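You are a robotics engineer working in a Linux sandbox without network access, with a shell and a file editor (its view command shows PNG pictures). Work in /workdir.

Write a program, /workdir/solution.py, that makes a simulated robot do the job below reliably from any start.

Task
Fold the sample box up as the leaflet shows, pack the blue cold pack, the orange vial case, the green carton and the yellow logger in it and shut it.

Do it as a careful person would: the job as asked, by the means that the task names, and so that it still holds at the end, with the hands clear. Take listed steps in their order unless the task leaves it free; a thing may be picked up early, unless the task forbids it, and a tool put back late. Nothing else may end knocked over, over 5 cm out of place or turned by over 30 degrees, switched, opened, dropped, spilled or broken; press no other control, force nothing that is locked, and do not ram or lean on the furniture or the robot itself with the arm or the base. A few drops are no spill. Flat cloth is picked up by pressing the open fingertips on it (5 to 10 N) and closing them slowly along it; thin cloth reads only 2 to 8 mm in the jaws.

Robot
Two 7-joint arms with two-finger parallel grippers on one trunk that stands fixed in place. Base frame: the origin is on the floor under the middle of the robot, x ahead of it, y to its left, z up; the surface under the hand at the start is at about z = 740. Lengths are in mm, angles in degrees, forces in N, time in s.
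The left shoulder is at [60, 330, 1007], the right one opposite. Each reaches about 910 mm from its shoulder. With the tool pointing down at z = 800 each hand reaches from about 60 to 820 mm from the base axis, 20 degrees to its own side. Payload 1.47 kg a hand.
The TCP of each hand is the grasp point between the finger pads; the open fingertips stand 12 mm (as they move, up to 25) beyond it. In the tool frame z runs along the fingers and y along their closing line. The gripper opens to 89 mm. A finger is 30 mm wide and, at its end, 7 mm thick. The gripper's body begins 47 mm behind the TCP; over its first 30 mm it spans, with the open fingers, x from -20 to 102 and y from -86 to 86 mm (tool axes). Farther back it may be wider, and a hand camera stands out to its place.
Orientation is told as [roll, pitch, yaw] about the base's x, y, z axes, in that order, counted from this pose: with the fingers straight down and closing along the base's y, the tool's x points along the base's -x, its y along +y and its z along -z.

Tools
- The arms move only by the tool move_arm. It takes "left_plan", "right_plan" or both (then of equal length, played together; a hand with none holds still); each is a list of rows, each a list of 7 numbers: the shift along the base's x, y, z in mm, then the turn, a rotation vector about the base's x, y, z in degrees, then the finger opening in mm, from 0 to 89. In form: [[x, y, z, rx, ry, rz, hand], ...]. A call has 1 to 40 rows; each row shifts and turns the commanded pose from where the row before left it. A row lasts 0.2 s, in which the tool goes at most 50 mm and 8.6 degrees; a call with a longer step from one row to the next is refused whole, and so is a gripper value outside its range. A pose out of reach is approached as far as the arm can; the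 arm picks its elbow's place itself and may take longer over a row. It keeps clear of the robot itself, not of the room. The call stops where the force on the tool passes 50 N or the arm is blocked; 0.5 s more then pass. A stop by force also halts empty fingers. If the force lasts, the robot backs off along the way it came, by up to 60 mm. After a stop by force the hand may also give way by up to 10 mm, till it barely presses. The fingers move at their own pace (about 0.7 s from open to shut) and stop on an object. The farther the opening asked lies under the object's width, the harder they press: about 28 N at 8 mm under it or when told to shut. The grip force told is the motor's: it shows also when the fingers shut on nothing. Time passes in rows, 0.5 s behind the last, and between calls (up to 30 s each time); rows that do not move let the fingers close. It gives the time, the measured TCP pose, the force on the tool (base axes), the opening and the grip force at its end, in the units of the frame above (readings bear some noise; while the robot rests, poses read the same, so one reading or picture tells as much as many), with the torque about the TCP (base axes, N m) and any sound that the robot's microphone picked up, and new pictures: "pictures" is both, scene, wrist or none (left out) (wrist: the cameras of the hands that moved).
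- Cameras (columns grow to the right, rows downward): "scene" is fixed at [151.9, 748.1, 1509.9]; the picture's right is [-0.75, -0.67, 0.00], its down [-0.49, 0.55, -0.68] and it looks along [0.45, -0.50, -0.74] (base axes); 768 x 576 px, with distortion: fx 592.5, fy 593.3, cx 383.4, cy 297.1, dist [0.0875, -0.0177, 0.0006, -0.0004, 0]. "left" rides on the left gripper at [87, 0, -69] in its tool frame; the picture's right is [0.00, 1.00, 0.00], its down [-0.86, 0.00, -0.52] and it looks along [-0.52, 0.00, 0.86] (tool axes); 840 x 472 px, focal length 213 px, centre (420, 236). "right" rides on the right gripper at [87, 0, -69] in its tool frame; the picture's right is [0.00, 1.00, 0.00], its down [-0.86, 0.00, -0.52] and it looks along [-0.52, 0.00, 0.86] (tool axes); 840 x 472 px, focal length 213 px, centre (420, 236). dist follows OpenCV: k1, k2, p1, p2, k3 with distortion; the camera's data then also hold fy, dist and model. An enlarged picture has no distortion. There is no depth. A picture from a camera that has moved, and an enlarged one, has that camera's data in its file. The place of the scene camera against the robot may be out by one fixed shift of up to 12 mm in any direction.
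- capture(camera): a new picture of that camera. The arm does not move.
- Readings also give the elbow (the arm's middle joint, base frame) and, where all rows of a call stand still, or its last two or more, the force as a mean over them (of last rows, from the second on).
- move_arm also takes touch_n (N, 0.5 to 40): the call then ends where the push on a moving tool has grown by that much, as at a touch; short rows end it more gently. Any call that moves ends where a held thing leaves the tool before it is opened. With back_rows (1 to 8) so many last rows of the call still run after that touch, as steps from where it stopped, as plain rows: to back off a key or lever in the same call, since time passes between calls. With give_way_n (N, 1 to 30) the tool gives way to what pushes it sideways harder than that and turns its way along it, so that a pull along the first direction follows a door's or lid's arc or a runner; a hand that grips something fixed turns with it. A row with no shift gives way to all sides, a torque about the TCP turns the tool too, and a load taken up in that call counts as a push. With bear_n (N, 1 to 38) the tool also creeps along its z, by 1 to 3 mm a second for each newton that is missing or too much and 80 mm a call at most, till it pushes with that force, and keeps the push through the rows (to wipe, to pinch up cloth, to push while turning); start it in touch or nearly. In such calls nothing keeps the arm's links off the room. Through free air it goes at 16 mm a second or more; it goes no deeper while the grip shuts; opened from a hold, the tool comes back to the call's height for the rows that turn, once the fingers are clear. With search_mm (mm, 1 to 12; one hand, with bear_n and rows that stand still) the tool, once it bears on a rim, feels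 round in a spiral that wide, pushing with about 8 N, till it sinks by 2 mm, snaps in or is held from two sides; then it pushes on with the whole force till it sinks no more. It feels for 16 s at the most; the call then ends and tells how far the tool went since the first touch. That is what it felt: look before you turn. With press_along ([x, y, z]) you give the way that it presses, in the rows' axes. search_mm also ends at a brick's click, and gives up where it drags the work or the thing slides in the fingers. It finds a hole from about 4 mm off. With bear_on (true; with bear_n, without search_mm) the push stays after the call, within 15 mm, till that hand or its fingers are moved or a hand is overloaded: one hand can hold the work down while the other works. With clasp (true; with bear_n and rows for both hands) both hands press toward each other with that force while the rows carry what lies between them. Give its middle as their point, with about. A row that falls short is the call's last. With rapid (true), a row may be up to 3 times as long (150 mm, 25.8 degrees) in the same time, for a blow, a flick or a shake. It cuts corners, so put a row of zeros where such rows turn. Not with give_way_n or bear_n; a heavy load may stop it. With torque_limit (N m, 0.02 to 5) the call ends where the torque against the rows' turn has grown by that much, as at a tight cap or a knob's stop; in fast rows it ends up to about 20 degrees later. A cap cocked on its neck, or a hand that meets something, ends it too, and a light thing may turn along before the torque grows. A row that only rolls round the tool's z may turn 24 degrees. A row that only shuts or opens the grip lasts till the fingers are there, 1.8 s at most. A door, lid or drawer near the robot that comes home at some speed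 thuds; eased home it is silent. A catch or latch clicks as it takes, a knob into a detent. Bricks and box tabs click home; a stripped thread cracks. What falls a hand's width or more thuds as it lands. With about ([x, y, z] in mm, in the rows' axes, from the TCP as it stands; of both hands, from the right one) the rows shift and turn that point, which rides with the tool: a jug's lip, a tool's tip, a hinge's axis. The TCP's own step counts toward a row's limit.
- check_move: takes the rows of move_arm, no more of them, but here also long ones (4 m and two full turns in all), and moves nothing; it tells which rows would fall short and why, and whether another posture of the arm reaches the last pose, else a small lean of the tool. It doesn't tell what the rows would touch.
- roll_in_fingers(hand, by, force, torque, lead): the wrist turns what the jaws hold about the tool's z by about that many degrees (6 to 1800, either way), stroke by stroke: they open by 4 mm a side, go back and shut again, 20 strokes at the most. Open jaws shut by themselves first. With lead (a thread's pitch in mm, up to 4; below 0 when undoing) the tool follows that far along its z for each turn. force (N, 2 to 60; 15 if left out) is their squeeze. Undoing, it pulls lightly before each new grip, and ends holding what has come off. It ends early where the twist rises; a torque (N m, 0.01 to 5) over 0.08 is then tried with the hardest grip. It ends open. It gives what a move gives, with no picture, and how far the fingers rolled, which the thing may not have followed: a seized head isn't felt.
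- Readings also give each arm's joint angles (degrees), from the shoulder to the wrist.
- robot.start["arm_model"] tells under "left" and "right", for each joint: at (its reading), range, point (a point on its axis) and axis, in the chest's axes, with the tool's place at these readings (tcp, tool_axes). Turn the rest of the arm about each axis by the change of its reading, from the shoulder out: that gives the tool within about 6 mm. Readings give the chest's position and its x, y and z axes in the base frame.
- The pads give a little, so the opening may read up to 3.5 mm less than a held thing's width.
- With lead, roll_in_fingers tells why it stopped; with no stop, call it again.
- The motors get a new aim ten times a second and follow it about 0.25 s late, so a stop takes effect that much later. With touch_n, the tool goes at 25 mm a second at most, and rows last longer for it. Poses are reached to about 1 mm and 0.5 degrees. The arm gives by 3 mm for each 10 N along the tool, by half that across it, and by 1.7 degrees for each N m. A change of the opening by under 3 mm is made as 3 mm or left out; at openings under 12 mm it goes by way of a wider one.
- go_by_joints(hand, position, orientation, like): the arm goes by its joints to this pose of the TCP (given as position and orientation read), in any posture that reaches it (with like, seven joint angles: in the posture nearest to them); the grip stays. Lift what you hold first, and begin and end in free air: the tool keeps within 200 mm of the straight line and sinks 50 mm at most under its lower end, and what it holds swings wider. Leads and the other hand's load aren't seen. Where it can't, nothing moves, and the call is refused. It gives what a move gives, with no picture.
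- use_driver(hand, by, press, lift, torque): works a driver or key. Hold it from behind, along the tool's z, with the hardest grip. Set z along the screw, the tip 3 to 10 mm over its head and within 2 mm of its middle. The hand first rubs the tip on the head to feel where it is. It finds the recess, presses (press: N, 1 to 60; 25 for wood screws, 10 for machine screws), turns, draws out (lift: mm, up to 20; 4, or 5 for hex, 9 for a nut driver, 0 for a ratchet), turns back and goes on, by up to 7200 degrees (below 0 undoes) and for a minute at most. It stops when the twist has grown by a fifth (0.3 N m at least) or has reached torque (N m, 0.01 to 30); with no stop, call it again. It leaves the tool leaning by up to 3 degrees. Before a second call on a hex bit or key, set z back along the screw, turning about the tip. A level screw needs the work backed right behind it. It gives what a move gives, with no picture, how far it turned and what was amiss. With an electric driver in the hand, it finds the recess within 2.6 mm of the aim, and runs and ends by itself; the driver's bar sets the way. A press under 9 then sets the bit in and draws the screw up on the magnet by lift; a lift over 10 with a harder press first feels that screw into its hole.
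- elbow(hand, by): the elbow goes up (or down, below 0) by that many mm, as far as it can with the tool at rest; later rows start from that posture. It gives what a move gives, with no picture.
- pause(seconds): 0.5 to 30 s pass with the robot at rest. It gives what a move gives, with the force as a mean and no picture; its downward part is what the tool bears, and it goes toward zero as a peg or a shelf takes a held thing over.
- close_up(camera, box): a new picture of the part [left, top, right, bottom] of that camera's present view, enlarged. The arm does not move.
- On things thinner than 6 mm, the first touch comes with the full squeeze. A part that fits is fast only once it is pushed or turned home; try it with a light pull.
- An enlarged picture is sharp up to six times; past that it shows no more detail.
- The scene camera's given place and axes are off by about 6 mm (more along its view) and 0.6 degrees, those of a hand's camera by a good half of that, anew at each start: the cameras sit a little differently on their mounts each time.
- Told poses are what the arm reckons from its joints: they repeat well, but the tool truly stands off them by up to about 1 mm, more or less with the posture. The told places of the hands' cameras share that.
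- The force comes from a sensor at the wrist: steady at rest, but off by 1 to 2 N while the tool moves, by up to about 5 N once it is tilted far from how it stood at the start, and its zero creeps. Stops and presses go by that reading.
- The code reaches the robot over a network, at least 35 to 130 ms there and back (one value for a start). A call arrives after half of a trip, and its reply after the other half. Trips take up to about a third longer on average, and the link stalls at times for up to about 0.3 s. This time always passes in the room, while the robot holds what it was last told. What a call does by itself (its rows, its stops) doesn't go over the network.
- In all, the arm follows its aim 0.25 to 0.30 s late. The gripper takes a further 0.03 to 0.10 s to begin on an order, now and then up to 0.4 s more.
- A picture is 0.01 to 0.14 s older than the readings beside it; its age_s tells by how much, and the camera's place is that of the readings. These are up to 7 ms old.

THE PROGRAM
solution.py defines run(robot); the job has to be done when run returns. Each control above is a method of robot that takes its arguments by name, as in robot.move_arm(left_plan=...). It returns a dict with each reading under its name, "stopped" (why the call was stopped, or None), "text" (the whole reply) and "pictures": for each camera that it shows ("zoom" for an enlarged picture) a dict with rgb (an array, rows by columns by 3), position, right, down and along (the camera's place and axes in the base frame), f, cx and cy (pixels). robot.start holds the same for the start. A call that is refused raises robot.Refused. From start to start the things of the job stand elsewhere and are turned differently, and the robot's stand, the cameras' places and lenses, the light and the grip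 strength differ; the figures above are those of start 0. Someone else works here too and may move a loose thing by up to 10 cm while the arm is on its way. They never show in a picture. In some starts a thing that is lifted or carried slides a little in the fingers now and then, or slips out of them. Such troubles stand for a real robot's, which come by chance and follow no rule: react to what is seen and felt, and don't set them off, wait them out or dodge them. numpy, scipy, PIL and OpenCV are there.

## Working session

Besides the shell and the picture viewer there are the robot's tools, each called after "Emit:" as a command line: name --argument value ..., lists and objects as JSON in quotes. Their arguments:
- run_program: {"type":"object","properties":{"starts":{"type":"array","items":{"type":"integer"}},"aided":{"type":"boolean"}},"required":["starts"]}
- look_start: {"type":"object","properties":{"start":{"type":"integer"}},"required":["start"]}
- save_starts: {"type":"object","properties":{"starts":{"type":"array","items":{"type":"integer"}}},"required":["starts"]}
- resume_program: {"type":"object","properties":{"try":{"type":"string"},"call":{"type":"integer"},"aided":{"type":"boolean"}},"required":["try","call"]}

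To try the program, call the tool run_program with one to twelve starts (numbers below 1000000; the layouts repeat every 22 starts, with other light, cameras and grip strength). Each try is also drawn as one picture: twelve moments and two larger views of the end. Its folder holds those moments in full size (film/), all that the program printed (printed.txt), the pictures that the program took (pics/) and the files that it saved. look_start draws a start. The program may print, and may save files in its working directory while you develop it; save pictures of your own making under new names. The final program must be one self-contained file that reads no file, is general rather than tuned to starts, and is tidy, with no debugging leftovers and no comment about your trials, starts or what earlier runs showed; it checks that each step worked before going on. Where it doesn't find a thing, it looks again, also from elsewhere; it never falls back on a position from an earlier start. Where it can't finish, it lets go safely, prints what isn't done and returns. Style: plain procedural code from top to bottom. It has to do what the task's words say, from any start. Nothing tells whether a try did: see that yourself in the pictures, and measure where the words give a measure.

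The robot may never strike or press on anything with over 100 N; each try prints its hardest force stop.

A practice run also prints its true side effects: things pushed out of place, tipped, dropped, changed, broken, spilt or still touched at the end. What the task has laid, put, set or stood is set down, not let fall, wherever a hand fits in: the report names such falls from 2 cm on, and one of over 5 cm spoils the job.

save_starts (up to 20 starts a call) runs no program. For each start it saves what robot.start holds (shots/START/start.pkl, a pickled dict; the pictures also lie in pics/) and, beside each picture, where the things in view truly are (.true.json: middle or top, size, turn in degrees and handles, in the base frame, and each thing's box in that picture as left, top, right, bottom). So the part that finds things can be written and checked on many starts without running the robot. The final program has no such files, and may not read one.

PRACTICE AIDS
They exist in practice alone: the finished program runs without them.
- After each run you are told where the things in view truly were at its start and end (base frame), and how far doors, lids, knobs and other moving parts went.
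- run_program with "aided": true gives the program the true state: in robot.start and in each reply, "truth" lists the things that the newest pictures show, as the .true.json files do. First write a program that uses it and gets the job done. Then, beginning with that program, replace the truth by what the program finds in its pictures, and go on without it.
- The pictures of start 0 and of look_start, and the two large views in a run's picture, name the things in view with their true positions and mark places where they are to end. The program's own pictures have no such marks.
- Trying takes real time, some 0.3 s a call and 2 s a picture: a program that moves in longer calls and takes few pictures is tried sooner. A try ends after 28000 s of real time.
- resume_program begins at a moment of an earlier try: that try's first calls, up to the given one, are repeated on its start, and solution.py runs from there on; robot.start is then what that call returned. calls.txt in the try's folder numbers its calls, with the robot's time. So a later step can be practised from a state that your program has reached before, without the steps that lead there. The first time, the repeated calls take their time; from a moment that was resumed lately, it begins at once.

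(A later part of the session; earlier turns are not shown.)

Emit:
run_program --starts '[68,88,89,91,92,93,94,95,96,97,98,100]' --aided true

```text
start 68: the program ran to its end; ended at 719 s after 358 calls; force stops 0; side effects: none; picture: runs/071_start68/film.png
truly, at the start (base frame, mm): sample box middle [575.0, 99.0, 741.0], turned 14.0 degrees; blue cold pack middle [610.0, -240.0, 750.0], turned -127.0 degrees; sample box inside top [575.0, 101.0, 743.0], turned 14.0 degrees; orange vial case middle [466.0, -117.0, 751.0], turned 153.0 degrees; green carton middle [722.0, -162.0, 751.0], turned -172.0 degrees; yellow logger middle [777.0, -251.0, 749.0], turned -8.0 degrees; sample box left side middle [451.0, 69.0, 741.0], turned to 0.0 degrees (shut 90.0, open 0.0); sample box left back ear middle [425.0, 173.0, 741.0], turned to 0.0 degrees (shut 90.0, open 0.0); sample box back wall middle [549.0, 205.0, 741.0], turned to -0.0 degrees (shut 90.0, open 0.0); sample box left front ear middle [477.0, -36.0, 741.0], turned to -0.0 degrees (shut 90.0, open 0.0); sample box left lid wing middle [410.0, 280.0, 741.0], turned to 0.0 degrees (shut 90.0, open 0.0); sample box front wall middle [601.0, -6.0, 741.0], turned to -0.0 degrees (shut 90.0, open 0.0); sample box lid middle [525.0, 305.0, 741.0], turned to -0.0 degrees (shut 90.0, open 0.0); sample box inner wall middle [616.0, -63.0, 741.0], turned to -0.0 degrees (shut 90.0, open 0.0); sample box wall top middle [609.0, -35.0, 741.0], turned to -0.0 degrees (shut 90.0, open 0.0); sample box right side middle [700.0, 130.0, 741.0], turned to 0.0 degrees (shut 90.0, open 0.0)
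truly, at the end (base frame, mm): sample box middle [522.0, 100.0, 741.0], turned 0.0 degrees; blue cold pack middle [483.0, 131.0, 753.0], turned -180.0 degrees; sample box inside top [522.0, 102.0, 743.0], turned 0.0 degrees; green carton middle [479.0, 70.0, 754.0], turned -180.0 degrees; yellow logger middle [568.0, 136.0, 752.0], turned -90.0 degrees; sample box wall top middle [522.0, 21.0, 795.0], turned to 90.2 degrees (shut 90.0, open 0.0); sample box front wall middle [522.0, 18.0, 768.0], turned to 89.5 degrees (shut 90.0, open 0.0); sample box inner wall middle [522.0, 25.0, 768.0], turned to 89.1 degrees (shut 90.0, open 0.0); sample box lid flap middle [522.0, 30.0, 771.0], turned to 86.9 degrees (shut 90.0, open 0.0); sample box right front ear middle [594.0, 22.0, 768.0], turned to 89.6 degrees (shut 90.0, open 0.0); sample box lid middle [522.0, 107.0, 794.0], turned to 92.9 degrees (shut 90.0, open 0.0); sample box left lid wing middle [428.0, 104.0, 773.0], turned to 98.8 degrees (shut 90.0, open 0.0); sample box left side middle [420.0, 100.0, 768.0], turned to 90.5 degrees (shut 90.0, open 0.0); sample box right lid wing middle [616.0, 104.0, 773.0], turned to 96.7 degrees (shut 90.0, open 0.0); sample box right side middle [624.0, 100.0, 768.0], turned to 89.4 degrees (shut 90.0, open 0.0); sample box left back ear middle [450.0, 178.0, 768.0], turned to 89.5 degrees (shut 90.0, open 0.0)
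truly, parts that move: sample box left side turns from 90 (shut) to 0 (open) degrees: 0 at the start, 0 to 155.9 on the way, 90.5 at the end; sample box left back ear turns from 90 (shut) to 0 (open) degrees: 0 at the start, -62.5 to 158.8 on the way, 89.5 at the end; sample box back wall turns from 90 (shut) to 0 (open) degrees: -0 at the start, -0.2 to 90.5 on the way, 87.7 at the end; sample box left front ear turns from 90 (shut) to 0 (open) degrees: -0 at the start, -62.5 to 158.9 on the way, 89.6 at the end; sample box left lid wing turns from 90 (shut) to 0 (open) degrees: 0 at the start, -0.1 to 166.1 on the way, 98.8 at the end; sample box front wall turns from 90 (shut) to 0 (open) degrees: -0 at the start, -0 to 90.6 on the way, 89.5 at the end; sample box lid turns from 90 (shut) to 0 (open) degrees: -0 at the start, -0.1 to 92.9 on the way, 92.9 at the end; sample box inner wall turns from 90 (shut) to 0 (open) degrees: -0 at the start, -0.1 to 109.5 on the way, 89.1 at the end
The box is folded, packed and shut.

start 88: the program ran to its end; ended at 895 s after 455 calls; force stops 0; side effects: none; picture: runs/071_start88/film.png
truly, at the start (base frame, mm): sample box middle [604.0, 249.0, 741.0], turned 14.0 degrees; blue cold pack middle [544.0, -255.0, 750.0], turned 129.0 degrees; sample box inside top [603.0, 251.0, 743.0], turned 14.0 degrees; orange vial case middle [453.0, -21.0, 751.0], turned 39.0 degrees; green carton middle [608.0, -47.0, 751.0], turned -112.0 degrees; yellow logger middle [711.0, 16.0, 749.0], turned 68.0 degrees; sample box left side middle [479.0, 218.0, 741.0], turned to 0.0 degrees (shut 90.0, open 0.0); sample box left back ear middle [453.0, 322.0, 741.0], turned to 0.0 degrees (shut 90.0,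 open 0.0); sample box left front ear middle [506.0, 113.0, 741.0], turned to -0.0 degrees (shut 90.0, open 0.0); sample box back wall middle [577.0, 354.0, 741.0], turned to -0.0 degrees (shut 90.0, open 0.0); sample box front wall middle [630.0, 144.0, 741.0], turned to -0.0 degrees (shut 90.0, open 0.0); sample box wall top middle [637.0, 115.0, 741.0], turned to -0.0 degrees (shut 90.0, open 0.0); sample box left lid wing middle [437.0, 428.0, 741.0], turned to 0.0 degrees (shut 90.0, open 0.0); sample box inner wall middle [644.0, 87.0, 741.0], turned to -0.0 degrees (shut 90.0, open 0.0); sample box lid middle [552.0, 454.0, 741.0], turned to 0.0 degrees (shut 90.0, open 0.0); sample box right side middle [728.0, 280.0, 741.0], turned to 0.0 degrees (shut 90.0, open 0.0)
truly, at the end (base frame, mm): sample box middle [522.0, 101.0, 741.0], turned 1.0 degrees; blue cold pack middle [483.0, 132.0, 753.0], turned -179.0 degrees; sample box inside top [522.0, 103.0, 743.0], turned 1.0 degrees; yellow logger middle [566.0, 138.0, 752.0], turned -89.0 degrees; sample box wall top middle [523.0, 23.0, 794.0], turned to 90.9 degrees (shut 90.0, open 0.0); sample box front wall middle [523.0, 19.0, 768.0], turned to 89.5 degrees (shut 90.0, open 0.0); sample box inner wall middle [523.0, 26.0, 768.0], turned to 88.3 degrees (shut 90.0, open 0.0); sample box lid flap middle [523.0, 31.0, 770.0], turned to 87.5 degrees (shut 90.0, open 0.0); sample box right front ear middle [596.0, 24.0, 768.0], turned to 89.6 degrees (shut 90.0, open 0.0); sample box lid middle [522.0, 107.0, 793.0], turned to 92.4 degrees (shut 90.0, open 0.0); sample box left lid wing middle [428.0, 103.0, 773.0], turned to 99.8 degrees (shut 90.0, open 0.0); sample box left side middle [420.0, 100.0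, 768.0], turned to 90.0 degrees (shut 90.0, open 0.0); sample box right lid wing middle [617.0, 106.0, 773.0], turned to 96.1 degrees (shut 90.0, open 0.0); sample box right side middle [624.0, 103.0, 768.0], turned to 89.4 degrees (shut 90.0, open 0.0); sample box left back ear middle [449.0, 178.0, 768.0], turned to 89.6 degrees (shut 90.0, open 0.0); sample box back wall middle [521.0, 183.0, 768.0], turned to 88.5 degrees (shut 90.0, open 0.0)
truly, parts that move: sample box left side turns from 90 (shut) to 0 (open) degrees: 0 at the start, 0 to 156.5 on the way, 90 at the end; sample box left back ear turns from 90 (shut) to 0 (open) degrees: 0 at the start, -64.2 to 157.6 on the way, 89.6 at the end; sample box left front ear turns from 90 (shut) to 0 (open) degrees: -0 at the start, -64.3 to 158.7 on the way, 89.6 at the end; sample box back wall turns from 90 (shut) to 0 (open) degrees: -0 at the start, -0.5 to 90.5 on the way, 88.5 at the end; sample box front wall turns from 90 (shut) to 0 (open) degrees: -0 at the start, -0 to 90.6 on the way, 89.5 at the end; sample box wall top turns from 90 (shut) to 0 (open) degrees: -0 at the start, -0 to 98.3 on the way, 90.9 at the end; sample box left lid wing turns from 90 (shut) to 0 (open) degrees: 0 at the start, 0 to 167.6 on the way, 99.8 at the end; sample box inner wall turns from 90 (shut) to 0 (open) degrees: -0 at the start, -0 to 109.1 on the way, 88.3 at the end
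The box is folded, packed and shut.

start 89: the program ran to its end; ended at 672 s after 333 calls; force stops 0; side effects: none; picture: runs/071_start89/film.png
truly, at the start (base frame, mm): sample box middle [634.0, 112.0, 741.0], turned 21.0 degrees; blue cold pack middle [660.0, -182.0, 750.0], turned 108.0 degrees; sample box inside top [633.0, 114.0, 743.0], turned 21.0 degrees; orange vial case middle [542.0, -132.0, 751.0], turned -21.0 degrees; green carton middle [480.0, -244.0, 751.0], turned -81.0 degrees; yellow logger middle [550.0, -245.0, 749.0], turned 167.0 degrees; sample box left back ear middle [476.0, 168.0, 741.0], turned to 0.0 degrees (shut 90.0, open 0.0); sample box left side middle [514.0, 67.0, 741.0], turned to 0.0 degrees (shut 90.0, open 0.0); sample box left front ear middle [552.0, -33.0, 741.0], turned to -0.0 degrees (shut 90.0, open 0.0); sample box left lid wing middle [449.0, 272.0, 741.0], turned to 0.0 degrees (shut 90.0, open 0.0); sample box back wall middle [596.0, 214.0, 741.0], turned to -0.0 degrees (shut 90.0, open 0.0); sample box lid middle [560.0, 310.0, 741.0], turned to 0.0 degrees (shut 90.0, open 0.0); sample box inner wall middle [693.0, -45.0, 741.0], turned to -0.0 degrees (shut 90.0, open 0.0); sample box wall top middle [682.0, -17.0, 741.0], turned to -0.0 degrees (shut 90.0, open 0.0); sample box front wall middle [672.0, 11.0, 741.0], turned to -0.0 degrees (shut 90.0, open 0.0); sample box lid flap middle [525.0, 402.0, 741.0], turned to 0.0 degrees (shut 90.0, open 0.0)
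truly, at the end (base frame, mm): sample box middle [521.0, 102.0, 741.0], turned 0.0 degrees; blue cold pack middle [482.0, 131.0, 753.0], turned -180.0 degrees; sample box inside top [521.0, 103.0, 743.0], turned 0.0 degrees; sample box wall top middle [522.0, 23.0, 794.0], turned to 92.8 degrees (shut 90.0, open 0.0); sample box front wall middle [522.0, 20.0, 768.0], turned to 89.5 degrees (shut 90.0, open 0.0); sample box inner wall middle [522.0, 27.0, 768.0], turned to 86.5 degrees (shut 90.0, open 0.0); sample box lid flap middle [522.0, 31.0, 772.0], turned to 87.1 degrees (shut 90.0, open 0.0); sample box right front ear middle [594.0, 24.0, 768.0], turned to 89.6 degrees (shut 90.0, open 0.0); sample box lid middle [521.0, 109.0, 794.0], turned to 92.6 degrees (shut 90.0, open 0.0); sample box left lid wing middle [428.0, 105.0, 774.0], turned to 98.7 degrees (shut 90.0, open 0.0); sample box left side middle [420.0, 101.0, 768.0], turned to 90.2 degrees (shut 90.0, open 0.0); sample box right lid wing middle [616.0, 106.0, 774.0], turned to 95.6 degrees (shut 90.0, open 0.0); sample box right side middle [623.0, 102.0, 768.0], turned to 89.7 degrees (shut 90.0, open 0.0); sample box left back ear middle [449.0, 179.0, 768.0], turned to 89.5 degrees (shut 90.0, open 0.0); sample box back wall middle [521.0, 184.0, 768.0], turned to 87.7 degrees (shut 90.0, open 0.0); sample box right back ear middle [593.0, 181.0, 768.0], turned to 89.5 degrees (shut 90.0, open 0.0)
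truly, parts that move: sample box left back ear turns from 90 (shut) to 0 (open) degrees: 0 at the start, -68 to 158 on the way, 89.5 at the end; sample box left side turns from 90 (shut) to 0 (open) degrees: 0 at the start, 0 to 157.6 on the way, 90.2 at the end; sample box left front ear turns from 90 (shut) to 0 (open) degrees: -0 at the start, -68.1 to 157.2 on the way, 89.6 at the end; sample box left lid wing turns from 90 (shut) to 0 (open) degrees: 0 at the start, 0 to 165.7 on the way, 98.7 at the end; sample box back wall turns from 90 (shut) to 0 (open) degrees: -0 at the start, -0.4 to 90.5 on the way, 87.7 at the end; sample box lid turns from 90 (shut) to 0 (open) degrees: 0 at the start, -0.1 to 92.6 on the way, 92.6 at the end; sample box inner wall turns from 90 (shut) to 0 (open) degrees: -0 at the start, -0 to 109.4 on the way, 86.5 at the end; sample box wall top turns from 90 (shut) to 0 (open) degrees: -0 at the start, -0 to 98.3 on the way, 92.8 at the end
The box is folded, packed and shut.

start 91: the program ran to its end; ended at 722 s after 354 calls; force stops 0; side effects: none; picture: runs/071_start91/film.png
truly, at the start (base frame, mm): sample box middle [503.0, 209.0, 741.0], turned 8.0 degrees; blue cold pack middle [540.0, -72.0, 750.0], turned -56.0 degrees; sample box inside top [502.0, 211.0, 743.0], turned 8.0 degrees; orange vial case middle [736.0, -145.0, 751.0], turned 52.0 degrees; green carton middle [419.0, -120.0, 751.0], turned 38.0 degrees; yellow logger middle [466.0, -248.0, 749.0], turned 24.0 degrees; sample box left side middle [376.0, 190.0, 741.0], turned to 0.0 degrees (shut 90.0, open 0.0); sample box left front ear middle [392.0, 84.0, 741.0], turned to -0.0 degrees (shut 90.0, open 0.0); sample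 box left back ear middle [360.0, 296.0, 741.0], turned to 0.0 degrees (shut 90.0, open 0.0); sample box front wall middle [519.0, 102.0, 741.0], turned to -0.0 degrees (shut 90.0, open 0.0); sample box back wall middle [487.0, 316.0, 741.0], turned to -0.0 degrees (shut 90.0, open 0.0); sample box wall top middle [523.0, 72.0, 741.0], turned to -0.0 degrees (shut 90.0, open 0.0); sample box inner wall middle [527.0, 43.0, 741.0], turned to -0.0 degrees (shut 90.0, open 0.0); sample box right side middle [629.0, 228.0, 741.0], turned to 0.0 degrees (shut 90.0, open 0.0); sample box left lid wing middle [355.0, 404.0, 741.0], turned to 0.0 degrees (shut 90.0, open 0.0); sample box lid middle [472.0, 418.0, 741.0], turned to 0.0 degrees (shut 90.0, open 0.0)
truly, at the end (base frame, mm): sample box middle [524.0, 100.0, 741.0], turned 0.0 degrees; sample box inside top [524.0, 102.0, 743.0], turned 0.0 degrees; orange vial case middle [565.0, 74.0, 754.0], turned 1.0 degrees; sample box wall top middle [524.0, 22.0, 794.0], turned to 92.7 degrees (shut 90.0, open 0.0); sample box front wall middle [524.0, 18.0, 768.0], turned to 89.5 degrees (shut 90.0, open 0.0); sample box inner wall middle [524.0, 25.0, 768.0], turned to 86.6 degrees (shut 90.0, open 0.0); sample box lid flap middle [524.0, 30.0, 772.0], turned to 87.2 degrees (shut 90.0, open 0.0); sample box lid middle [524.0, 107.0, 794.0], turned to 92.5 degrees (shut 90.0, open 0.0); sample box left lid wing middle [431.0, 104.0, 774.0], turned to 100.0 degrees (shut 90.0, open 0.0); sample box left side middle [423.0, 100.0, 768.0], turned to 90.2 degrees (shut 90.0, open 0.0); sample box right lid wing middle [619.0, 104.0, 774.0], turned to 96.1 degrees (shut 90.0, open 0.0); sample box right side middle [626.0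, 100.0, 768.0], turned to 90.0 degrees (shut 90.0, open 0.0); sample box left back ear middle [452.0, 178.0, 768.0], turned to 89.5 degrees (shut 90.0, open 0.0); sample box back wall middle [524.0, 183.0, 768.0], turned to 87.7 degrees (shut 90.0, open 0.0); sample box right back ear middle [596.0, 179.0, 768.0], turned to 89.7 degrees (shut 90.0, open 0.0)
truly, parts that move: sample box left side turns from 90 (shut) to 0 (open) degrees: 0 at the start, 0 to 155.8 on the way, 90.2 at the end; sample box left front ear turns from 90 (shut) to 0 (open) degrees: -0 at the start, -62.2 to 158.8 on the way, 89.6 at the end; sample box left back ear turns from 90 (shut) to 0 (open) degrees: 0 at the start, -62.2 to 159.2 on the way, 89.5 at the end; sample box front wall turns from 90 (shut) to 0 (open) degrees: -0 at the start, -0 to 90.6 on the way, 89.5 at the end; sample box back wall turns from 90 (shut) to 0 (open) degrees: -0 at the start, -0.2 to 90.5 on the way, 87.7 at the end; sample box wall top turns from 90 (shut) to 0 (open) degrees: -0 at the start, -0 to 98.3 on the way, 92.7 at the end; sample box inner wall turns from 90 (shut) to 0 (open) degrees: -0 at the start, -0 to 108.6 on the way, 86.6 at the end; sample box right side turns from 90 (shut) to 0 (open) degrees: 0 at the start, 0 to 146.7 on the way, 90 at the end
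The box is folded, packed and shut.

start 92: the program ran to its end; ended at 720 s after 354 calls; force stops 0; side effects: none; picture: runs/071_start92/film.png
truly, at the start (base frame, mm): sample box middle [542.0, 142.0, 741.0], turned -6.0 degrees; blue cold pack middle [798.0, -50.0, 750.0], turned 144.0 degrees; sample box inside top [542.0, 144.0, 743.0], turned -6.0 degrees; orange vial case middle [607.0, -126.0, 751.0], turned -82.0 degrees; green carton middle [440.0, -171.0, 751.0], turned 140.0 degrees; yellow logger middle [495.0, -304.0, 749.0], turned -1.0 degrees; sample box left side middle [414.0, 154.0, 741.0], turned to 0.0 degrees (shut 90.0, open 0.0); sample box left front ear middle [404.0, 47.0, 741.0], turned to -0.0 degrees (shut 90.0, open 0.0); sample box front wall middle [531.0, 34.0, 741.0], turned to -0.0 degrees (shut 90.0, open 0.0); sample box left back ear middle [425.0, 261.0, 741.0], turned to 0.0 degrees (shut 90.0, open 0.0); sample box wall top middle [528.0, 4.0, 741.0], turned to -0.0 degrees (shut 90.0, open 0.0); sample box back wall middle [552.0, 250.0, 741.0], turned to -0.0 degrees (shut 90.0, open 0.0); sample box inner wall middle [525.0, -25.0, 741.0], turned to -0.0 degrees (shut 90.0, open 0.0); sample box right side middle [669.0, 130.0, 741.0], turned to 0.0 degrees (shut 90.0, open 0.0); sample box left lid wing middle [446.0, 367.0, 741.0], turned to 0.0 degrees (shut 90.0, open 0.0); sample box right front ear middle [659.0, 22.0, 741.0], turned to -0.0 degrees (shut 90.0, open 0.0)
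truly, at the end (base frame, mm): sample box middle [522.0, 99.0, 741.0], turned 0.0 degrees; blue cold pack middle [484.0, 131.0, 753.0], turned 180.0 degrees; sample box inside top [522.0, 101.0, 743.0], turned 0.0 degrees; green carton middle [480.0, 69.0, 754.0], turned 179.0 degrees; sample box wall top middle [521.0, 20.0, 794.0], turned to 90.8 degrees (shut 90.0, open 0.0); sample box front wall middle [521.0, 17.0, 768.0], turned to 89.5 degrees (shut 90.0, open 0.0); sample box inner wall middle [521.0, 24.0, 768.0], turned to 88.4 degrees (shut 90.0, open 0.0); sample box lid flap middle [522.0, 29.0, 770.0], turned to 86.7 degrees (shut 90.0, open 0.0); sample box right front ear middle [594.0, 20.0, 768.0], turned to 89.6 degrees (shut 90.0, open 0.0); sample box lid middle [522.0, 106.0, 793.0], turned to 93.1 degrees (shut 90.0, open 0.0); sample box left lid wing middle [428.0, 104.0, 773.0], turned to 99.6 degrees (shut 90.0, open 0.0); sample box left side middle [421.0, 100.0, 768.0], turned to 90.2 degrees (shut 90.0, open 0.0); sample box right lid wing middle [617.0, 102.0, 773.0], turned to 94.9 degrees (shut 90.0, open 0.0); sample box right side middle [624.0, 98.0, 768.0], turned to 89.5 degrees (shut 90.0, open 0.0); sample box left back ear middle [450.0, 178.0, 768.0], turned to 89.8 degrees (shut 90.0, open 0.0); sample box back wall middle [523.0, 182.0, 768.0], turned to 87.7 degrees (shut 90.0, open 0.0)
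truly, parts that move: sample box left side turns from 90 (shut) to 0 (open) degrees: 0 at the start, 0 to 157.5 on the way, 90.2 at the end; sample box left front ear turns from 90 (shut) to 0 (open) degrees: -0 at the start, -67.4 to 159.4 on the way, 89.6 at the end; sample box front wall turns from 90 (shut) to 0 (open) degrees: -0 at the start, -0 to 90.6 on the way, 89.5 at the end; sample box left back ear turns from 90 (shut) to 0 (open) degrees: 0 at the start, -67.4 to 159.4 on the way, 89.8 at the end; sample box wall top turns from 90 (shut) to 0 (open) degrees: -0 at the start, -0 to 98.3 on the way, 90.8 at the end; sample box back wall turns from 90 (shut) to 0 (open) degrees: -0 at the start, -0.4 to 90.5 on the way, 87.7 at the end; sample box inner wall turns from 90 (shut) to 0 (open) degrees: -0 at the start, -0 to 108.8 on the way, 88.4 at the end; sample box right side turns from 90 (shut) to 0 (open) degrees: 0 at the start, 0 to 146.6 on the way, 89.5 at the end
The box is folded, packed and shut.

start 93: the program ran to its end; ended at 703 s after 347 calls; force stops 0; side effects: none; picture: runs/071_start93/film.png
truly, at the start (base frame, mm): sample box middle [613.0, 224.0, 741.0], turned 36.0 degrees; blue cold pack middle [447.0, 39.0, 750.0], turned -171.0 degrees; sample box inside top [612.0, 226.0, 743.0], turned 36.0 degrees; orange vial case middle [512.0, -199.0, 751.0], turned -123.0 degrees; green carton middle [469.0, -68.0, 751.0], turned -95.0 degrees; yellow logger middle [583.0, -95.0, 749.0], turned -79.0 degrees; sample box left back ear middle [446.0, 236.0, 741.0], turned to 0.0 degrees (shut 90.0, open 0.0); sample box left side middle [510.0, 149.0, 741.0], turned to 0.0 degrees (shut 90.0, open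 0.0); sample box left front ear middle [573.0, 62.0, 741.0], turned to -0.0 degrees (shut 90.0, open 0.0); sample box left lid wing middle [392.0, 329.0, 741.0], turned to 0.0 degrees (shut 90.0, open 0.0); sample box back wall middle [549.0, 312.0, 741.0], turned to -0.0 degrees (shut 90.0, open 0.0); sample box lid middle [489.0, 395.0, 741.0], turned to 0.0 degrees (shut 90.0, open 0.0); sample box front wall middle [677.0, 137.0, 741.0], turned to -0.0 degrees (shut 90.0, open 0.0); sample box inner wall middle [712.0, 89.0, 741.0], turned to -0.0 degrees (shut 90.0, open 0.0); sample box wall top middle [695.0, 113.0, 741.0], turned to -0.0 degrees (shut 90.0, open 0.0); sample box lid flap middle [431.0, 475.0, 741.0], turned to 0.0 degrees (shut 90.0, open 0.0)
truly, at the end (base frame, mm): sample box middle [522.0, 98.0, 741.0], turned 0.0 degrees; blue cold pack middle [483.0, 129.0, 753.0], turned -180.0 degrees; sample box inside top [522.0, 100.0, 743.0], turned 0.0 degrees; sample box wall top middle [523.0, 20.0, 795.0], turned to 88.8 degrees (shut 90.0, open 0.0); sample box front wall middle [523.0, 17.0, 768.0], turned to 89.5 degrees (shut 90.0, open 0.0); sample box inner wall middle [523.0, 24.0, 769.0], turned to 90.4 degrees (shut 90.0, open 0.0); sample box lid flap middle [523.0, 27.0, 771.0], turned to 88.7 degrees (shut 90.0, open 0.0); sample box right front ear middle [595.0, 20.0, 768.0], turned to 89.6 degrees (shut 90.0, open 0.0); sample box lid middle [522.0, 104.0, 794.0], turned to 91.3 degrees (shut 90.0, open 0.0); sample box left lid wing middle [429.0, 101.0, 773.0], turned to 100.6 degrees (shut 90.0, open 0.0); sample box left side middle [421.0, 98.0, 768.0], turned to 89.9 degrees (shut 90.0, open 0.0); sample box right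 lid wing middle [618.0, 101.0, 773.0], turned to 94.9 degrees (shut 90.0, open 0.0); sample box right side middle [624.0, 99.0, 768.0], turned to 89.3 degrees (shut 90.0, open 0.0); sample box left back ear middle [450.0, 176.0, 768.0], turned to 90.0 degrees (shut 90.0, open 0.0); sample box back wall middle [522.0, 180.0, 768.0], turned to 89.3 degrees (shut 90.0, open 0.0); sample box right back ear middle [595.0, 177.0, 768.0], turned to 89.6 degrees (shut 90.0, open 0.0)
truly, parts that move: sample box left back ear turns from 90 (shut) to 0 (open) degrees: 0 at the start, -66.4 to 157.8 on the way, 90 at the end; sample box left side turns from 90 (shut) to 0 (open) degrees: 0 at the start, 0 to 157.2 on the way, 89.9 at the end; sample box left front ear turns from 90 (shut) to 0 (open) degrees: -0 at the start, -66.5 to 156.4 on the way, 89.6 at the end; sample box left lid wing turns from 90 (shut) to 0 (open) degrees: 0 at the start, 0 to 168.8 on the way, 100.6 at the end; sample box back wall turns from 90 (shut) to 0 (open) degrees: -0 at the start, -0.3 to 90.5 on the way, 89.3 at the end; sample box lid turns from 90 (shut) to 0 (open) degrees: 0 at the start, -0.1 to 91.3 on the way, 91.3 at the end; sample box front wall turns from 90 (shut) to 0 (open) degrees: -0 at the start, -0 to 90.6 on the way, 89.5 at the end; sample box inner wall turns from 90 (shut) to 0 (open) degrees: -0 at the start, -0 to 109.7 on the way, 90.4 at the end
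The box is folded, packed and shut.

start 94: the program ran to its end; ended at 742 s after 363 calls; force stops 0; side effects: none; picture: runs/071_start94/film.png
truly, at the start (base frame, mm): sample box middle [602.0, 100.0, 741.0], turned -9.0 degrees; blue cold pack middle [828.0, -143.0, 750.0], turned 28.0 degrees; sample box inside top [602.0, 102.0, 743.0], turned -9.0 degrees; orange vial case middle [685.0, -290.0, 751.0], turned -59.0 degrees; green carton middle [605.0, -155.0, 751.0], turned -139.0 degrees; yellow logger middle [840.0, -252.0, 749.0], turned 118.0 degrees; sample box left side middle [475.0, 119.0, 741.0], turned to 0.0 degrees (shut 90.0, open 0.0); sample box left front ear middle [459.0, 13.0, 741.0], turned to -0.0 degrees (shut 90.0, open 0.0); sample box left back ear middle [491.0, 226.0, 741.0], turned to 0.0 degrees (shut 90.0, open 0.0); sample box inner wall middle [576.0, -66.0, 741.0], turned to -0.0 degrees (shut 90.0, open 0.0); sample box front wall middle [585.0, -7.0, 741.0], turned to -0.0 degrees (shut 90.0, open 0.0); sample box wall top middle [581.0, -37.0, 741.0], turned to -0.0 degrees (shut 90.0, open 0.0); sample box left lid wing middle [518.0, 330.0, 741.0], turned to 0.0 degrees (shut 90.0, open 0.0); sample box back wall middle [618.0, 207.0, 741.0], turned to -0.0 degrees (shut 90.0, open 0.0)
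truly, at the end (base frame, mm): sample box middle [547.0, 80.0, 741.0], turned 0.0 degrees; blue cold pack middle [506.0, 111.0, 753.0], turned 0.0 degrees; sample box inside top [547.0, 82.0, 743.0], turned 0.0 degrees; orange vial case middle [590.0, 53.0, 754.0], turned 0.0 degrees; yellow logger middle [591.0, 116.0, 752.0], turned 90.0 degrees; sample box wall top middle [547.0, 1.0, 794.0], turned to 91.5 degrees (shut 90.0, open 0.0); sample box front wall middle [547.0, -2.0, 768.0], turned to 89.5 degrees (shut 90.0, open 0.0); sample box inner wall middle [547.0, 5.0, 768.0], turned to 87.7 degrees (shut 90.0, open 0.0); sample box lid flap middle [547.0, 10.0, 770.0], turned to 86.6 degrees (shut 90.0, open 0.0); sample box right front ear middle [619.0, 1.0, 768.0], turned to 89.6 degrees (shut 90.0, open 0.0); sample box lid middle [547.0, 87.0, 793.0], turned to 93.2 degrees (shut 90.0, open 0.0); sample box left lid wing middle [453.0, 84.0, 773.0], turned to 99.1 degrees (shut 90.0, open 0.0); sample box left side middle [446.0, 80.0, 768.0], turned to 90.0 degrees (shut 90.0, open 0.0); sample box right lid wing middle [642.0, 83.0, 773.0], turned to 94.8 degrees (shut 90.0, open 0.0); sample box right side middle [649.0, 79.0, 768.0], turned to 89.5 degrees (shut 90.0, open 0.0); sample box left back ear middle [475.0, 159.0, 768.0], turned to 89.5 degrees (shut 90.0, open 0.0)
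truly, parts that move: sample box left side turns from 90 (shut) to 0 (open) degrees: 0 at the start, 0 to 155.7 on the way, 90 at the end; sample box left front ear turns from 90 (shut) to 0 (open) degrees: -0 at the start, -61.8 to 159.2 on the way, 89.6 at the end; sample box left back ear turns from 90 (shut) to 0 (open) degrees: 0 at the start, -61.8 to 158.7 on the way, 89.5 at the end; sample box inner wall turns from 90 (shut) to 0 (open) degrees: -0 at the start, -0.1 to 108.6 on the way, 87.7 at the end; sample box front wall turns from 90 (shut) to 0 (open) degrees: -0 at the start, -0 to 90.6 on the way, 89.5 at the end; sample box wall top turns from 90 (shut) to 0 (open) degrees: -0 at the start, -0 to 98.4 on the way, 91.5 at the end; sample box left lid wing turns from 90 (shut) to 0 (open) degrees: 0 at the start, -1.2 to 166.5 on the way, 99.1 at the end; sample box back wall turns from 90 (shut) to 0 (open) degrees: -0 at the start, -0.4 to 90.5 on the way, 87.7 at the end
The box is folded, packed and shut.

start 95: the program ran to its end; ended at 699 s after 333 calls; force stops 0; side effects: none; picture: runs/071_start95/film.png
truly, at the start (base frame, mm): sample box middle [563.0, 126.0, 741.0], turned 142.0 degrees; blue cold pack middle [679.0, -302.0, 750.0], turned 102.0 degrees; sample box inside top [562.0, 124.0, 743.0], turned 142.0 degrees; orange vial case middle [547.0, -218.0, 751.0], turned 65.0 degrees; green carton middle [697.0, -182.0, 751.0], turned -150.0 degrees; yellow logger middle [490.0, -370.0, 749.0], turned 8.0 degrees; sample box right back ear middle [396.0, 119.0, 741.0], turned to 0.0 degrees (shut 90.0, open 0.0); sample box lid flap middle [373.0, -119.0, 741.0], turned to 0.0 degrees (shut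 90.0, open 0.0); sample box right lid wing middle [339.0, 28.0, 741.0], turned to 0.0 degrees (shut 90.0, open 0.0); sample box back wall middle [497.0, 40.0, 741.0], turned to -0.0 degrees (shut 90.0, open 0.0); sample box lid middle [434.0, -41.0, 741.0], turned to -0.0 degrees (shut 90.0, open 0.0); sample box right side middle [461.0, 204.0, 741.0], turned to 0.0 degrees (shut 90.0, open 0.0); sample box left lid wing middle [524.0, -116.0, 741.0], turned to 0.0 degrees (shut 90.0, open 0.0); sample box left back ear middle [598.0, -38.0, 741.0], turned to 0.0 degrees (shut 90.0, open 0.0); sample box right front ear middle [527.0, 289.0, 741.0], turned to -0.0 degrees (shut 90.0, open 0.0); sample box front wall middle [629.0, 211.0, 741.0], turned to -0.0 degrees (shut 90.0, open 0.0)
truly, at the end (base frame, mm): sample box middle [523.0, 102.0, 741.0], turned 0.0 degrees; blue cold pack middle [483.0, 134.0, 753.0], turned 180.0 degrees; sample box inside top [523.0, 104.0, 743.0], turned 0.0 degrees; orange vial case middle [564.0, 76.0, 754.0], turned 0.0 degrees; green carton middle [481.0, 72.0, 754.0], turned -180.0 degrees; sample box wall top middle [523.0, 24.0, 794.0], turned to 92.4 degrees (shut 90.0, open 0.0); sample box front wall middle [523.0, 20.0, 768.0], turned to 89.5 degrees (shut 90.0, open 0.0); sample box inner wall middle [523.0, 27.0, 768.0], turned to 86.8 degrees (shut 90.0, open 0.0); sample box lid flap middle [523.0, 32.0, 769.0], turned to 86.4 degrees (shut 90.0, open 0.0); sample box right front ear middle [595.0, 23.0, 768.0], turned to 89.6 degrees (shut 90.0, open 0.0); sample box lid middle [523.0, 109.0, 793.0], turned to 93.4 degrees (shut 90.0, open 0.0); sample box left lid wing middle [430.0, 107.0, 773.0], turned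 to 99.8 degrees (shut 90.0, open 0.0); sample box left side middle [422.0, 102.0, 768.0], turned to 89.8 degrees (shut 90.0, open 0.0); sample box right lid wing middle [618.0, 106.0, 773.0], turned to 95.5 degrees (shut 90.0, open 0.0); sample box right side middle [625.0, 102.0, 768.0], turned to 89.7 degrees (shut 90.0, open 0.0); sample box left back ear middle [451.0, 181.0, 768.0], turned to 89.5 degrees (shut 90.0, open 0.0)
truly, parts that move: sample box right back ear turns from 90 (shut) to 0 (open) degrees: 0 at the start, -30.3 to 158.3 on the way, 89.5 at the end; sample box lid flap turns from 90 (shut) to 0 (open) degrees: 0 at the start, 0 to 107.5 on the way, 86.4 at the end; sample box right lid wing turns from 90 (shut) to 0 (open) degrees: 0 at the start, 0 to 165 on the way, 95.5 at the end; sample box back wall turns from 90 (shut) to 0 (open) degrees: -0 at the start, -0.3 to 90.5 on the way, 87.7 at the end; sample box lid turns from 90 (shut) to 0 (open) degrees: -0 at the start, -0.3 to 93.4 on the way, 93.4 at the end; sample box right side turns from 90 (shut) to 0 (open) degrees: 0 at the start, 0 to 147.4 on the way, 89.7 at the end; sample box left lid wing turns from 90 (shut) to 0 (open) degrees: 0 at the start, 0 to 168.1 on the way, 99.8 at the end; sample box left back ear turns from 90 (shut) to 0 (open) degrees: 0 at the start, -55.4 to 157.9 on the way, 89.5 at the end
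The box is folded, packed and shut.

start 96: the program ran to its end; ended at 683 s after 335 calls; force stops 0; side effects: none; picture: runs/071_start96/film.png
truly, at the start (base frame, mm): sample box middle [478.0, 212.0, 741.0], turned 36.0 degrees; blue cold pack middle [482.0, -88.0, 750.0], turned 39.0 degrees; sample box inside top [477.0, 214.0, 743.0], turned 36.0 degrees; orange vial case middle [522.0, -257.0, 751.0], turned -25.0 degrees; green carton middle [400.0, -224.0, 751.0], turned 0.0 degrees; yellow logger middle [579.0, -121.0, 749.0], turned -95.0 degrees; sample box left side middle [375.0, 137.0, 741.0], turned to 0.0 degrees (shut 90.0, open 0.0); sample box left front ear middle [438.0, 50.0, 741.0], turned to -0.0 degrees (shut 90.0, open 0.0); sample box front wall middle [542.0, 125.0, 741.0], turned to -0.0 degrees (shut 90.0, open 0.0); sample box wall top middle [560.0, 101.0, 741.0], turned to -0.0 degrees (shut 90.0, open 0.0); sample box inner wall middle [577.0, 77.0, 741.0], turned to -0.0 degrees (shut 90.0, open 0.0); sample box left back ear middle [311.0, 224.0, 741.0], turned to 0.0 degrees (shut 90.0, open 0.0); sample box back wall middle [415.0, 300.0, 741.0], turned to -0.0 degrees (shut 90.0, open 0.0); sample box right side middle [582.0, 288.0, 741.0], turned to 0.0 degrees (shut 90.0, open 0.0); sample box right front ear middle [645.0, 201.0, 741.0], turned to -0.0 degrees (shut 90.0, open 0.0); sample box right back ear middle [519.0, 375.0, 741.0], turned to 0.0 degrees (shut 90.0, open 0.0)
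truly, at the end (base frame, mm): sample box middle [522.0, 99.0, 741.0], turned 0.0 degrees; sample box inside top [522.0, 101.0, 743.0], turned 0.0 degrees; green carton middle [479.0, 69.0, 754.0], turned 0.0 degrees; sample box wall top middle [521.0, 20.0, 794.0], turned to 92.0 degrees (shut 90.0, open 0.0); sample box front wall middle [521.0, 17.0, 768.0], turned to 89.5 degrees (shut 90.0, open 0.0); sample box inner wall middle [521.0, 24.0, 768.0], turned to 87.2 degrees (shut 90.0, open 0.0); sample box lid flap middle [521.0, 29.0, 771.0], turned to 86.8 degrees (shut 90.0, open 0.0); sample box right front ear middle [593.0, 20.0, 768.0], turned to 89.6 degrees (shut 90.0, open 0.0); sample box lid middle [522.0, 106.0, 794.0], turned to 92.9 degrees (shut 90.0, open 0.0); sample box left lid wing middle [428.0, 103.0, 773.0], turned to 100.1 degrees (shut 90.0, open 0.0); sample box left side middle [420.0, 99.0, 768.0], turned to 90.0 degrees (shut 90.0, open 0.0); sample box right lid wing middle [617.0, 102.0, 773.0], turned to 96.0 degrees (shut 90.0, open 0.0); sample box right side middle [623.0, 98.0, 768.0], turned to 89.6 degrees (shut 90.0, open 0.0); sample box left back ear middle [450.0, 178.0, 768.0], turned to 89.5 degrees (shut 90.0, open 0.0); sample box back wall middle [522.0, 181.0, 768.0], turned to 87.7 degrees (shut 90.0, open 0.0); sample box right back ear middle [595.0, 177.0, 768.0], turned to 89.5 degrees (shut 90.0, open 0.0)
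truly, parts that move: sample box left side turns from 90 (shut) to 0 (open) degrees: 0 at the start, 0 to 156.7 on the way, 90 at the end; sample box left front ear turns from 90 (shut) to 0 (open) degrees: -0 at the start, -64.8 to 157.7 on the way, 89.6 at the end; sample box front wall turns from 90 (shut) to 0 (open) degrees: -0 at the start, -0 to 90.6 on the way, 89.5 at the end; sample box wall top turns from 90 (shut) to 0 (open) degrees: -0 at the start, -0 to 98.3 on the way, 92 at the end; sample box inner wall turns from 90 (shut) to 0 (open) degrees: -0 at the start, -0 to 108.9 on the way, 87.2 at the end; sample box left back ear turns from 90 (shut) to 0 (open) degrees: 0 at the start, -64.8 to 158.8 on the way, 89.5 at the end; sample box back wall turns from 90 (shut) to 0 (open) degrees: -0 at the start, -0.6 to 90.5 on the way, 87.7 at the end; sample box right side turns from 90 (shut) to 0 (open) degrees: 0 at the start, 0 to 146.7 on the way, 89.6 at the end
The box is folded, packed and shut.

start 97: the program ran to its end; ended at 786 s after 401 calls; force stops 0; side effects: none; picture: runs/071_start97/film.png
truly, at the start (base frame, mm): sample box middle [533.0, 197.0, 741.0], turned 3.0 degrees; blue cold pack middle [535.0, -140.0, 750.0], turned 177.0 degrees; sample box inside top [533.0, 199.0, 743.0], turned 3.0 degrees; orange vial case middle [677.0, -252.0, 751.0], turned -3.0 degrees; green carton middle [734.0, -71.0, 751.0], turned 94.0 degrees; yellow logger middle [482.0, -61.0, 749.0], turned -122.0 degrees; sample box back wall middle [527.0, 305.0, 741.0], turned to -0.0 degrees (shut 90.0, open 0.0); sample box right back ear middle [655.0, 311.0, 741.0], turned to 0.0 degrees (shut 90.0, open 0.0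); sample box right side middle [661.0, 204.0, 741.0], turned to 0.0 degrees (shut 90.0, open 0.0); sample box lid middle [521.0, 408.0, 741.0], turned to 0.0 degrees (shut 90.0, open 0.0); sample box right lid wing middle [639.0, 418.0, 741.0], turned to 0.0 degrees (shut 90.0, open 0.0); sample box left back ear middle [399.0, 297.0, 741.0], turned to 0.0 degrees (shut 90.0, open 0.0); sample box front wall middle [539.0, 89.0, 741.0], turned to -0.0 degrees (shut 90.0, open 0.0); sample box right front ear middle [667.0, 97.0, 741.0], turned to -0.0 degrees (shut 90.0, open 0.0); sample box left side middle [405.0, 190.0, 741.0], turned to 0.0 degrees (shut 90.0, open 0.0); sample box left lid wing middle [404.0, 405.0, 741.0], turned to 0.0 degrees (shut 90.0, open 0.0)
truly, at the end (base frame, mm): sample box middle [523.0, 100.0, 741.0], turned -1.0 degrees; sample box inside top [523.0, 102.0, 743.0], turned -1.0 degrees; orange vial case middle [564.0, 74.0, 754.0], turned 179.0 degrees; green carton middle [480.0, 72.0, 754.0], turned -1.0 degrees; sample box wall top middle [521.0, 22.0, 794.0], turned to 91.0 degrees (shut 90.0, open 0.0); sample box front wall middle [521.0, 19.0, 768.0], turned to 89.5 degrees (shut 90.0, open 0.0); sample box inner wall middle [522.0, 26.0, 768.0], turned to 88.2 degrees (shut 90.0, open 0.0); sample box lid flap middle [522.0, 30.0, 770.0], turned to 86.8 degrees (shut 90.0, open 0.0); sample box right front ear middle [594.0, 20.0, 768.0], turned to 89.6 degrees (shut 90.0, open 0.0); sample box lid middle [523.0, 108.0, 794.0], turned to 93.0 degrees (shut 90.0, open 0.0); sample box left lid wing middle [430.0, 107.0, 773.0], turned to 99.9 degrees (shut 90.0, open 0.0); sample box left side middle [422.0, 103.0,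 768.0], turned to 90.1 degrees (shut 90.0, open 0.0); sample box right lid wing middle [619.0, 102.0, 773.0], turned to 95.1 degrees (shut 90.0, open 0.0); sample box right side middle [625.0, 98.0, 768.0], turned to 89.4 degrees (shut 90.0, open 0.0); sample box left back ear middle [453.0, 181.0, 768.0], turned to 89.5 degrees (shut 90.0, open 0.0); sample box back wall middle [525.0, 183.0, 768.0], turned to 87.7 degrees (shut 90.0, open 0.0)
truly, parts that move: sample box back wall turns from 90 (shut) to 0 (open) degrees: -0 at the start, -0.4 to 90.5 on the way, 87.7 at the end; sample box right back ear turns from 90 (shut) to 0 (open) degrees: 0 at the start, -26 to 157.1 on the way, 89.5 at the end; sample box right side turns from 90 (shut) to 0 (open) degrees: 0 at the start, 0 to 145.6 on the way, 89.4 at the end; sample box lid turns from 90 (shut) to 0 (open) degrees: 0 at the start, -0.1 to 93 on the way, 93 at the end; sample box right lid wing turns from 90 (shut) to 0 (open) degrees: 0 at the start, 0 to 163.4 on the way, 95.1 at the end; sample box left back ear turns from 90 (shut) to 0 (open) degrees: 0 at the start, -59.3 to 158.4 on the way, 89.5 at the end; sample box front wall turns from 90 (shut) to 0 (open) degrees: -0 at the start, -0 to 90.6 on the way, 89.5 at the end; sample box right front ear turns from 90 (shut) to 0 (open) degrees: -0 at the start, -26 to 159.7 on the way, 89.6 at the end
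The box is folded, packed and shut.

start 98: the program ran to its end; ended at 714 s after 354 calls; force stops 0; side effects: none; picture: runs/071_start98/film.png
truly, at the start (base frame, mm): sample box middle [598.0, 76.0, 741.0], turned -5.0 degrees; blue cold pack middle [768.0, -186.0, 750.0], turned 35.0 degrees; sample box inside top [598.0, 77.0, 743.0], turned -5.0 degrees; orange vial case middle [507.0, -241.0, 751.0], turned 26.0 degrees; green carton middle [631.0, -201.0, 751.0], turned 147.0 degrees; yellow logger middle [538.0, -358.0, 749.0], turned -131.0 degrees; sample box left front ear middle [462.0, -21.0, 741.0], turned to -0.0 degrees (shut 90.0, open 0.0); sample box left side middle [471.0, 86.0, 741.0], turned to 0.0 degrees (shut 90.0, open 0.0); sample box left back ear middle [479.0, 193.0, 741.0], turned to 0.0 degrees (shut 90.0, open 0.0); sample box front wall middle [589.0, -32.0, 741.0], turned to -0.0 degrees (shut 90.0, open 0.0); sample box wall top middle [587.0, -62.0, 741.0], turned to -0.0 degrees (shut 90.0, open 0.0); sample box inner wall middle [585.0, -91.0, 741.0], turned to -0.0 degrees (shut 90.0, open 0.0); sample box back wall middle [607.0, 183.0, 741.0], turned to -0.0 degrees (shut 90.0, open 0.0); sample box left lid wing middle [499.0, 299.0, 741.0], turned to 0.0 degrees (shut 90.0, open 0.0)
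truly, at the end (base frame, mm): sample box middle [522.0, 102.0, 741.0], turned -1.0 degrees; blue cold pack middle [483.0, 134.0, 753.0], turned -1.0 degrees; sample box inside top [522.0, 104.0, 743.0], turned -1.0 degrees; green carton middle [479.0, 71.0, 754.0], turned 179.0 degrees; yellow logger middle [568.0, 137.0, 752.0], turned -91.0 degrees; sample box wall top middle [520.0, 24.0, 794.0], turned to 92.6 degrees (shut 90.0, open 0.0); sample box front wall middle [520.0, 20.0, 768.0], turned to 89.5 degrees (shut 90.0, open 0.0); sample box inner wall middle [520.0, 27.0, 768.0], turned to 86.6 degrees (shut 90.0, open 0.0); sample box lid flap middle [520.0, 32.0, 769.0], turned to 86.3 degrees (shut 90.0, open 0.0); sample box right front ear middle [592.0, 23.0, 768.0], turned to 89.6 degrees (shut 90.0, open 0.0); sample box lid middle [522.0, 109.0, 793.0], turned to 93.4 degrees (shut 90.0, open 0.0); sample box left lid wing middle [428.0, 108.0, 773.0], turned to 98.9 degrees (shut 90.0, open 0.0); sample box left side middle [420.0, 104.0, 768.0], turned to 90.4 degrees (shut 90.0, open 0.0); sample box right lid wing middle [618.0, 105.0, 772.0], turned to 92.8 degrees (shut 90.0, open 0.0); sample box right side middle [623.0, 101.0, 768.0], turned to 90.0 degrees (shut 90.0, open 0.0); sample box left back ear middle [451.0, 182.0, 768.0], turned to 89.5 degrees (shut 90.0, open 0.0)
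truly, parts that move: sample box left front ear turns from 90 (shut) to 0 (open) degrees: -0 at the start, -61 to 161.1 on the way, 89.6 at the end; sample box left side turns from 90 (shut) to 0 (open) degrees: 0 at the start, 0 to 155.5 on the way, 90.4 at the end; sample box left back ear turns from 90 (shut) to 0 (open) degrees: 0 at the start, -60.9 to 159.4 on the way, 89.5 at the end; sample box front wall turns from 90 (shut) to 0 (open) degrees: -0 at the start, -0 to 90.6 on the way, 89.5 at the end; sample box wall top turns from 90 (shut) to 0 (open) degrees: -0 at the start, -0 to 98.3 on the way, 92.6 at the end; sample box inner wall turns from 90 (shut) to 0 (open) degrees: -0 at the start, -0 to 108.8 on the way, 86.6 at the end; sample box back wall turns from 90 (shut) to 0 (open) degrees: -0 at the start, -0 to 90.5 on the way, 87.7 at the end; sample box left lid wing turns from 90 (shut) to 0 (open) degrees: 0 at the start, 0 to 166.3 on the way, 98.9 at the end
The box is folded, packed and shut.

start 100: the program ran to its end; ended at 699 s after 334 calls; force stops 0; side effects: none; picture: runs/071_start100/film.png
truly, at the start (base frame, mm): sample box middle [644.0, 158.0, 741.0], turned 12.0 degrees; blue cold pack middle [471.0, -207.0, 750.0], turned 90.0 degrees; sample box inside top [644.0, 160.0, 743.0], turned 12.0 degrees; orange vial case middle [582.0, -134.0, 751.0], turned 67.0 degrees; green carton middle [674.0, -107.0, 751.0], turned -29.0 degrees; yellow logger middle [719.0, -210.0, 749.0], turned 161.0 degrees; sample box left back ear middle [497.0, 236.0, 741.0], turned to 0.0 degrees (shut 90.0, open 0.0); sample box left side middle [519.0, 131.0, 741.0], turned to 0.0 degrees (shut 90.0, open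 0.0); sample box left lid wing middle [485.0, 343.0, 741.0], turned to 0.0 degrees (shut 90.0, open 0.0); sample box left front ear middle [542.0, 26.0, 741.0], turned to -0.0 degrees (shut 90.0, open 0.0); sample box back wall middle [622.0, 264.0, 741.0], turned to -0.0 degrees (shut 90.0, open 0.0); sample box lid middle [600.0, 365.0, 741.0], turned to 0.0 degrees (shut 90.0, open 0.0); sample box front wall middle [667.0, 52.0, 741.0], turned to -0.0 degrees (shut 90.0, open 0.0); sample box wall top middle [673.0, 23.0, 741.0], turned to -0.0 degrees (shut 90.0, open 0.0); sample box inner wall middle [679.0, -6.0, 741.0], turned to -0.0 degrees (shut 90.0, open 0.0); sample box lid flap middle [580.0, 461.0, 741.0], turned to 0.0 degrees (shut 90.0, open 0.0)
truly, at the end (base frame, mm): sample box middle [522.0, 103.0, 741.0], turned 0.0 degrees; sample box inside top [522.0, 104.0, 743.0], turned 0.0 degrees; green carton middle [481.0, 73.0, 754.0], turned 0.0 degrees; yellow logger middle [568.0, 138.0, 752.0], turned 90.0 degrees; sample box wall top middle [522.0, 24.0, 794.0], turned to 91.1 degrees (shut 90.0, open 0.0); sample box front wall middle [522.0, 21.0, 768.0], turned to 89.5 degrees (shut 90.0, open 0.0); sample box inner wall middle [522.0, 28.0, 768.0], turned to 88.1 degrees (shut 90.0, open 0.0); sample box lid flap middle [522.0, 32.0, 770.0], turned to 86.6 degrees (shut 90.0, open 0.0); sample box right front ear middle [594.0, 24.0, 768.0], turned to 89.6 degrees (shut 90.0, open 0.0); sample box lid middle [522.0, 110.0, 793.0], turned to 93.1 degrees (shut 90.0, open 0.0); sample box left lid wing middle [429.0, 107.0, 773.0], turned to 99.7 degrees (shut 90.0, open 0.0); sample box left side middle [421.0, 103.0, 768.0], turned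 to 89.9 degrees (shut 90.0, open 0.0); sample box right lid wing middle [618.0, 106.0, 773.0], turned to 94.7 degrees (shut 90.0, open 0.0); sample box right side middle [624.0, 102.0, 768.0], turned to 89.4 degrees (shut 90.0, open 0.0); sample box left back ear middle [450.0, 181.0, 768.0], turned to 89.5 degrees (shut 90.0, open 0.0); sample box back wall middle [523.0, 185.0, 768.0], turned to 87.7 degrees (shut 90.0, open 0.0)
truly, parts that move: sample box left back ear turns from 90 (shut) to 0 (open) degrees: 0 at the start, -66.4 to 157.1 on the way, 89.5 at the end; sample box left side turns from 90 (shut) to 0 (open) degrees: 0 at the start, 0 to 157.1 on the way, 89.9 at the end; sample box left lid wing turns from 90 (shut) to 0 (open) degrees: 0 at the start, -0.6 to 167.3 on the way, 99.7 at the end; sample box left front ear turns from 90 (shut) to 0 (open) degrees: -0 at the start, -66.4 to 158.4 on the way, 89.6 at the end; sample box back wall turns from 90 (shut) to 0 (open) degrees: -0 at the start, -0.3 to 90.5 on the way, 87.7 at the end; sample box lid turns from 90 (shut) to 0 (open) degrees: 0 at the start, 0 to 93.1 on the way, 93.1 at the end; sample box front wall turns from 90 (shut) to 0 (open) degrees: -0 at the start, -0 to 90.6 on the way, 89.5 at the end; sample box wall top turns from 90 (shut) to 0 (open) degrees: -0 at the start, -0 to 98.4 on the way, 91.1 at the end
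The box is folded, packed and shut.
```

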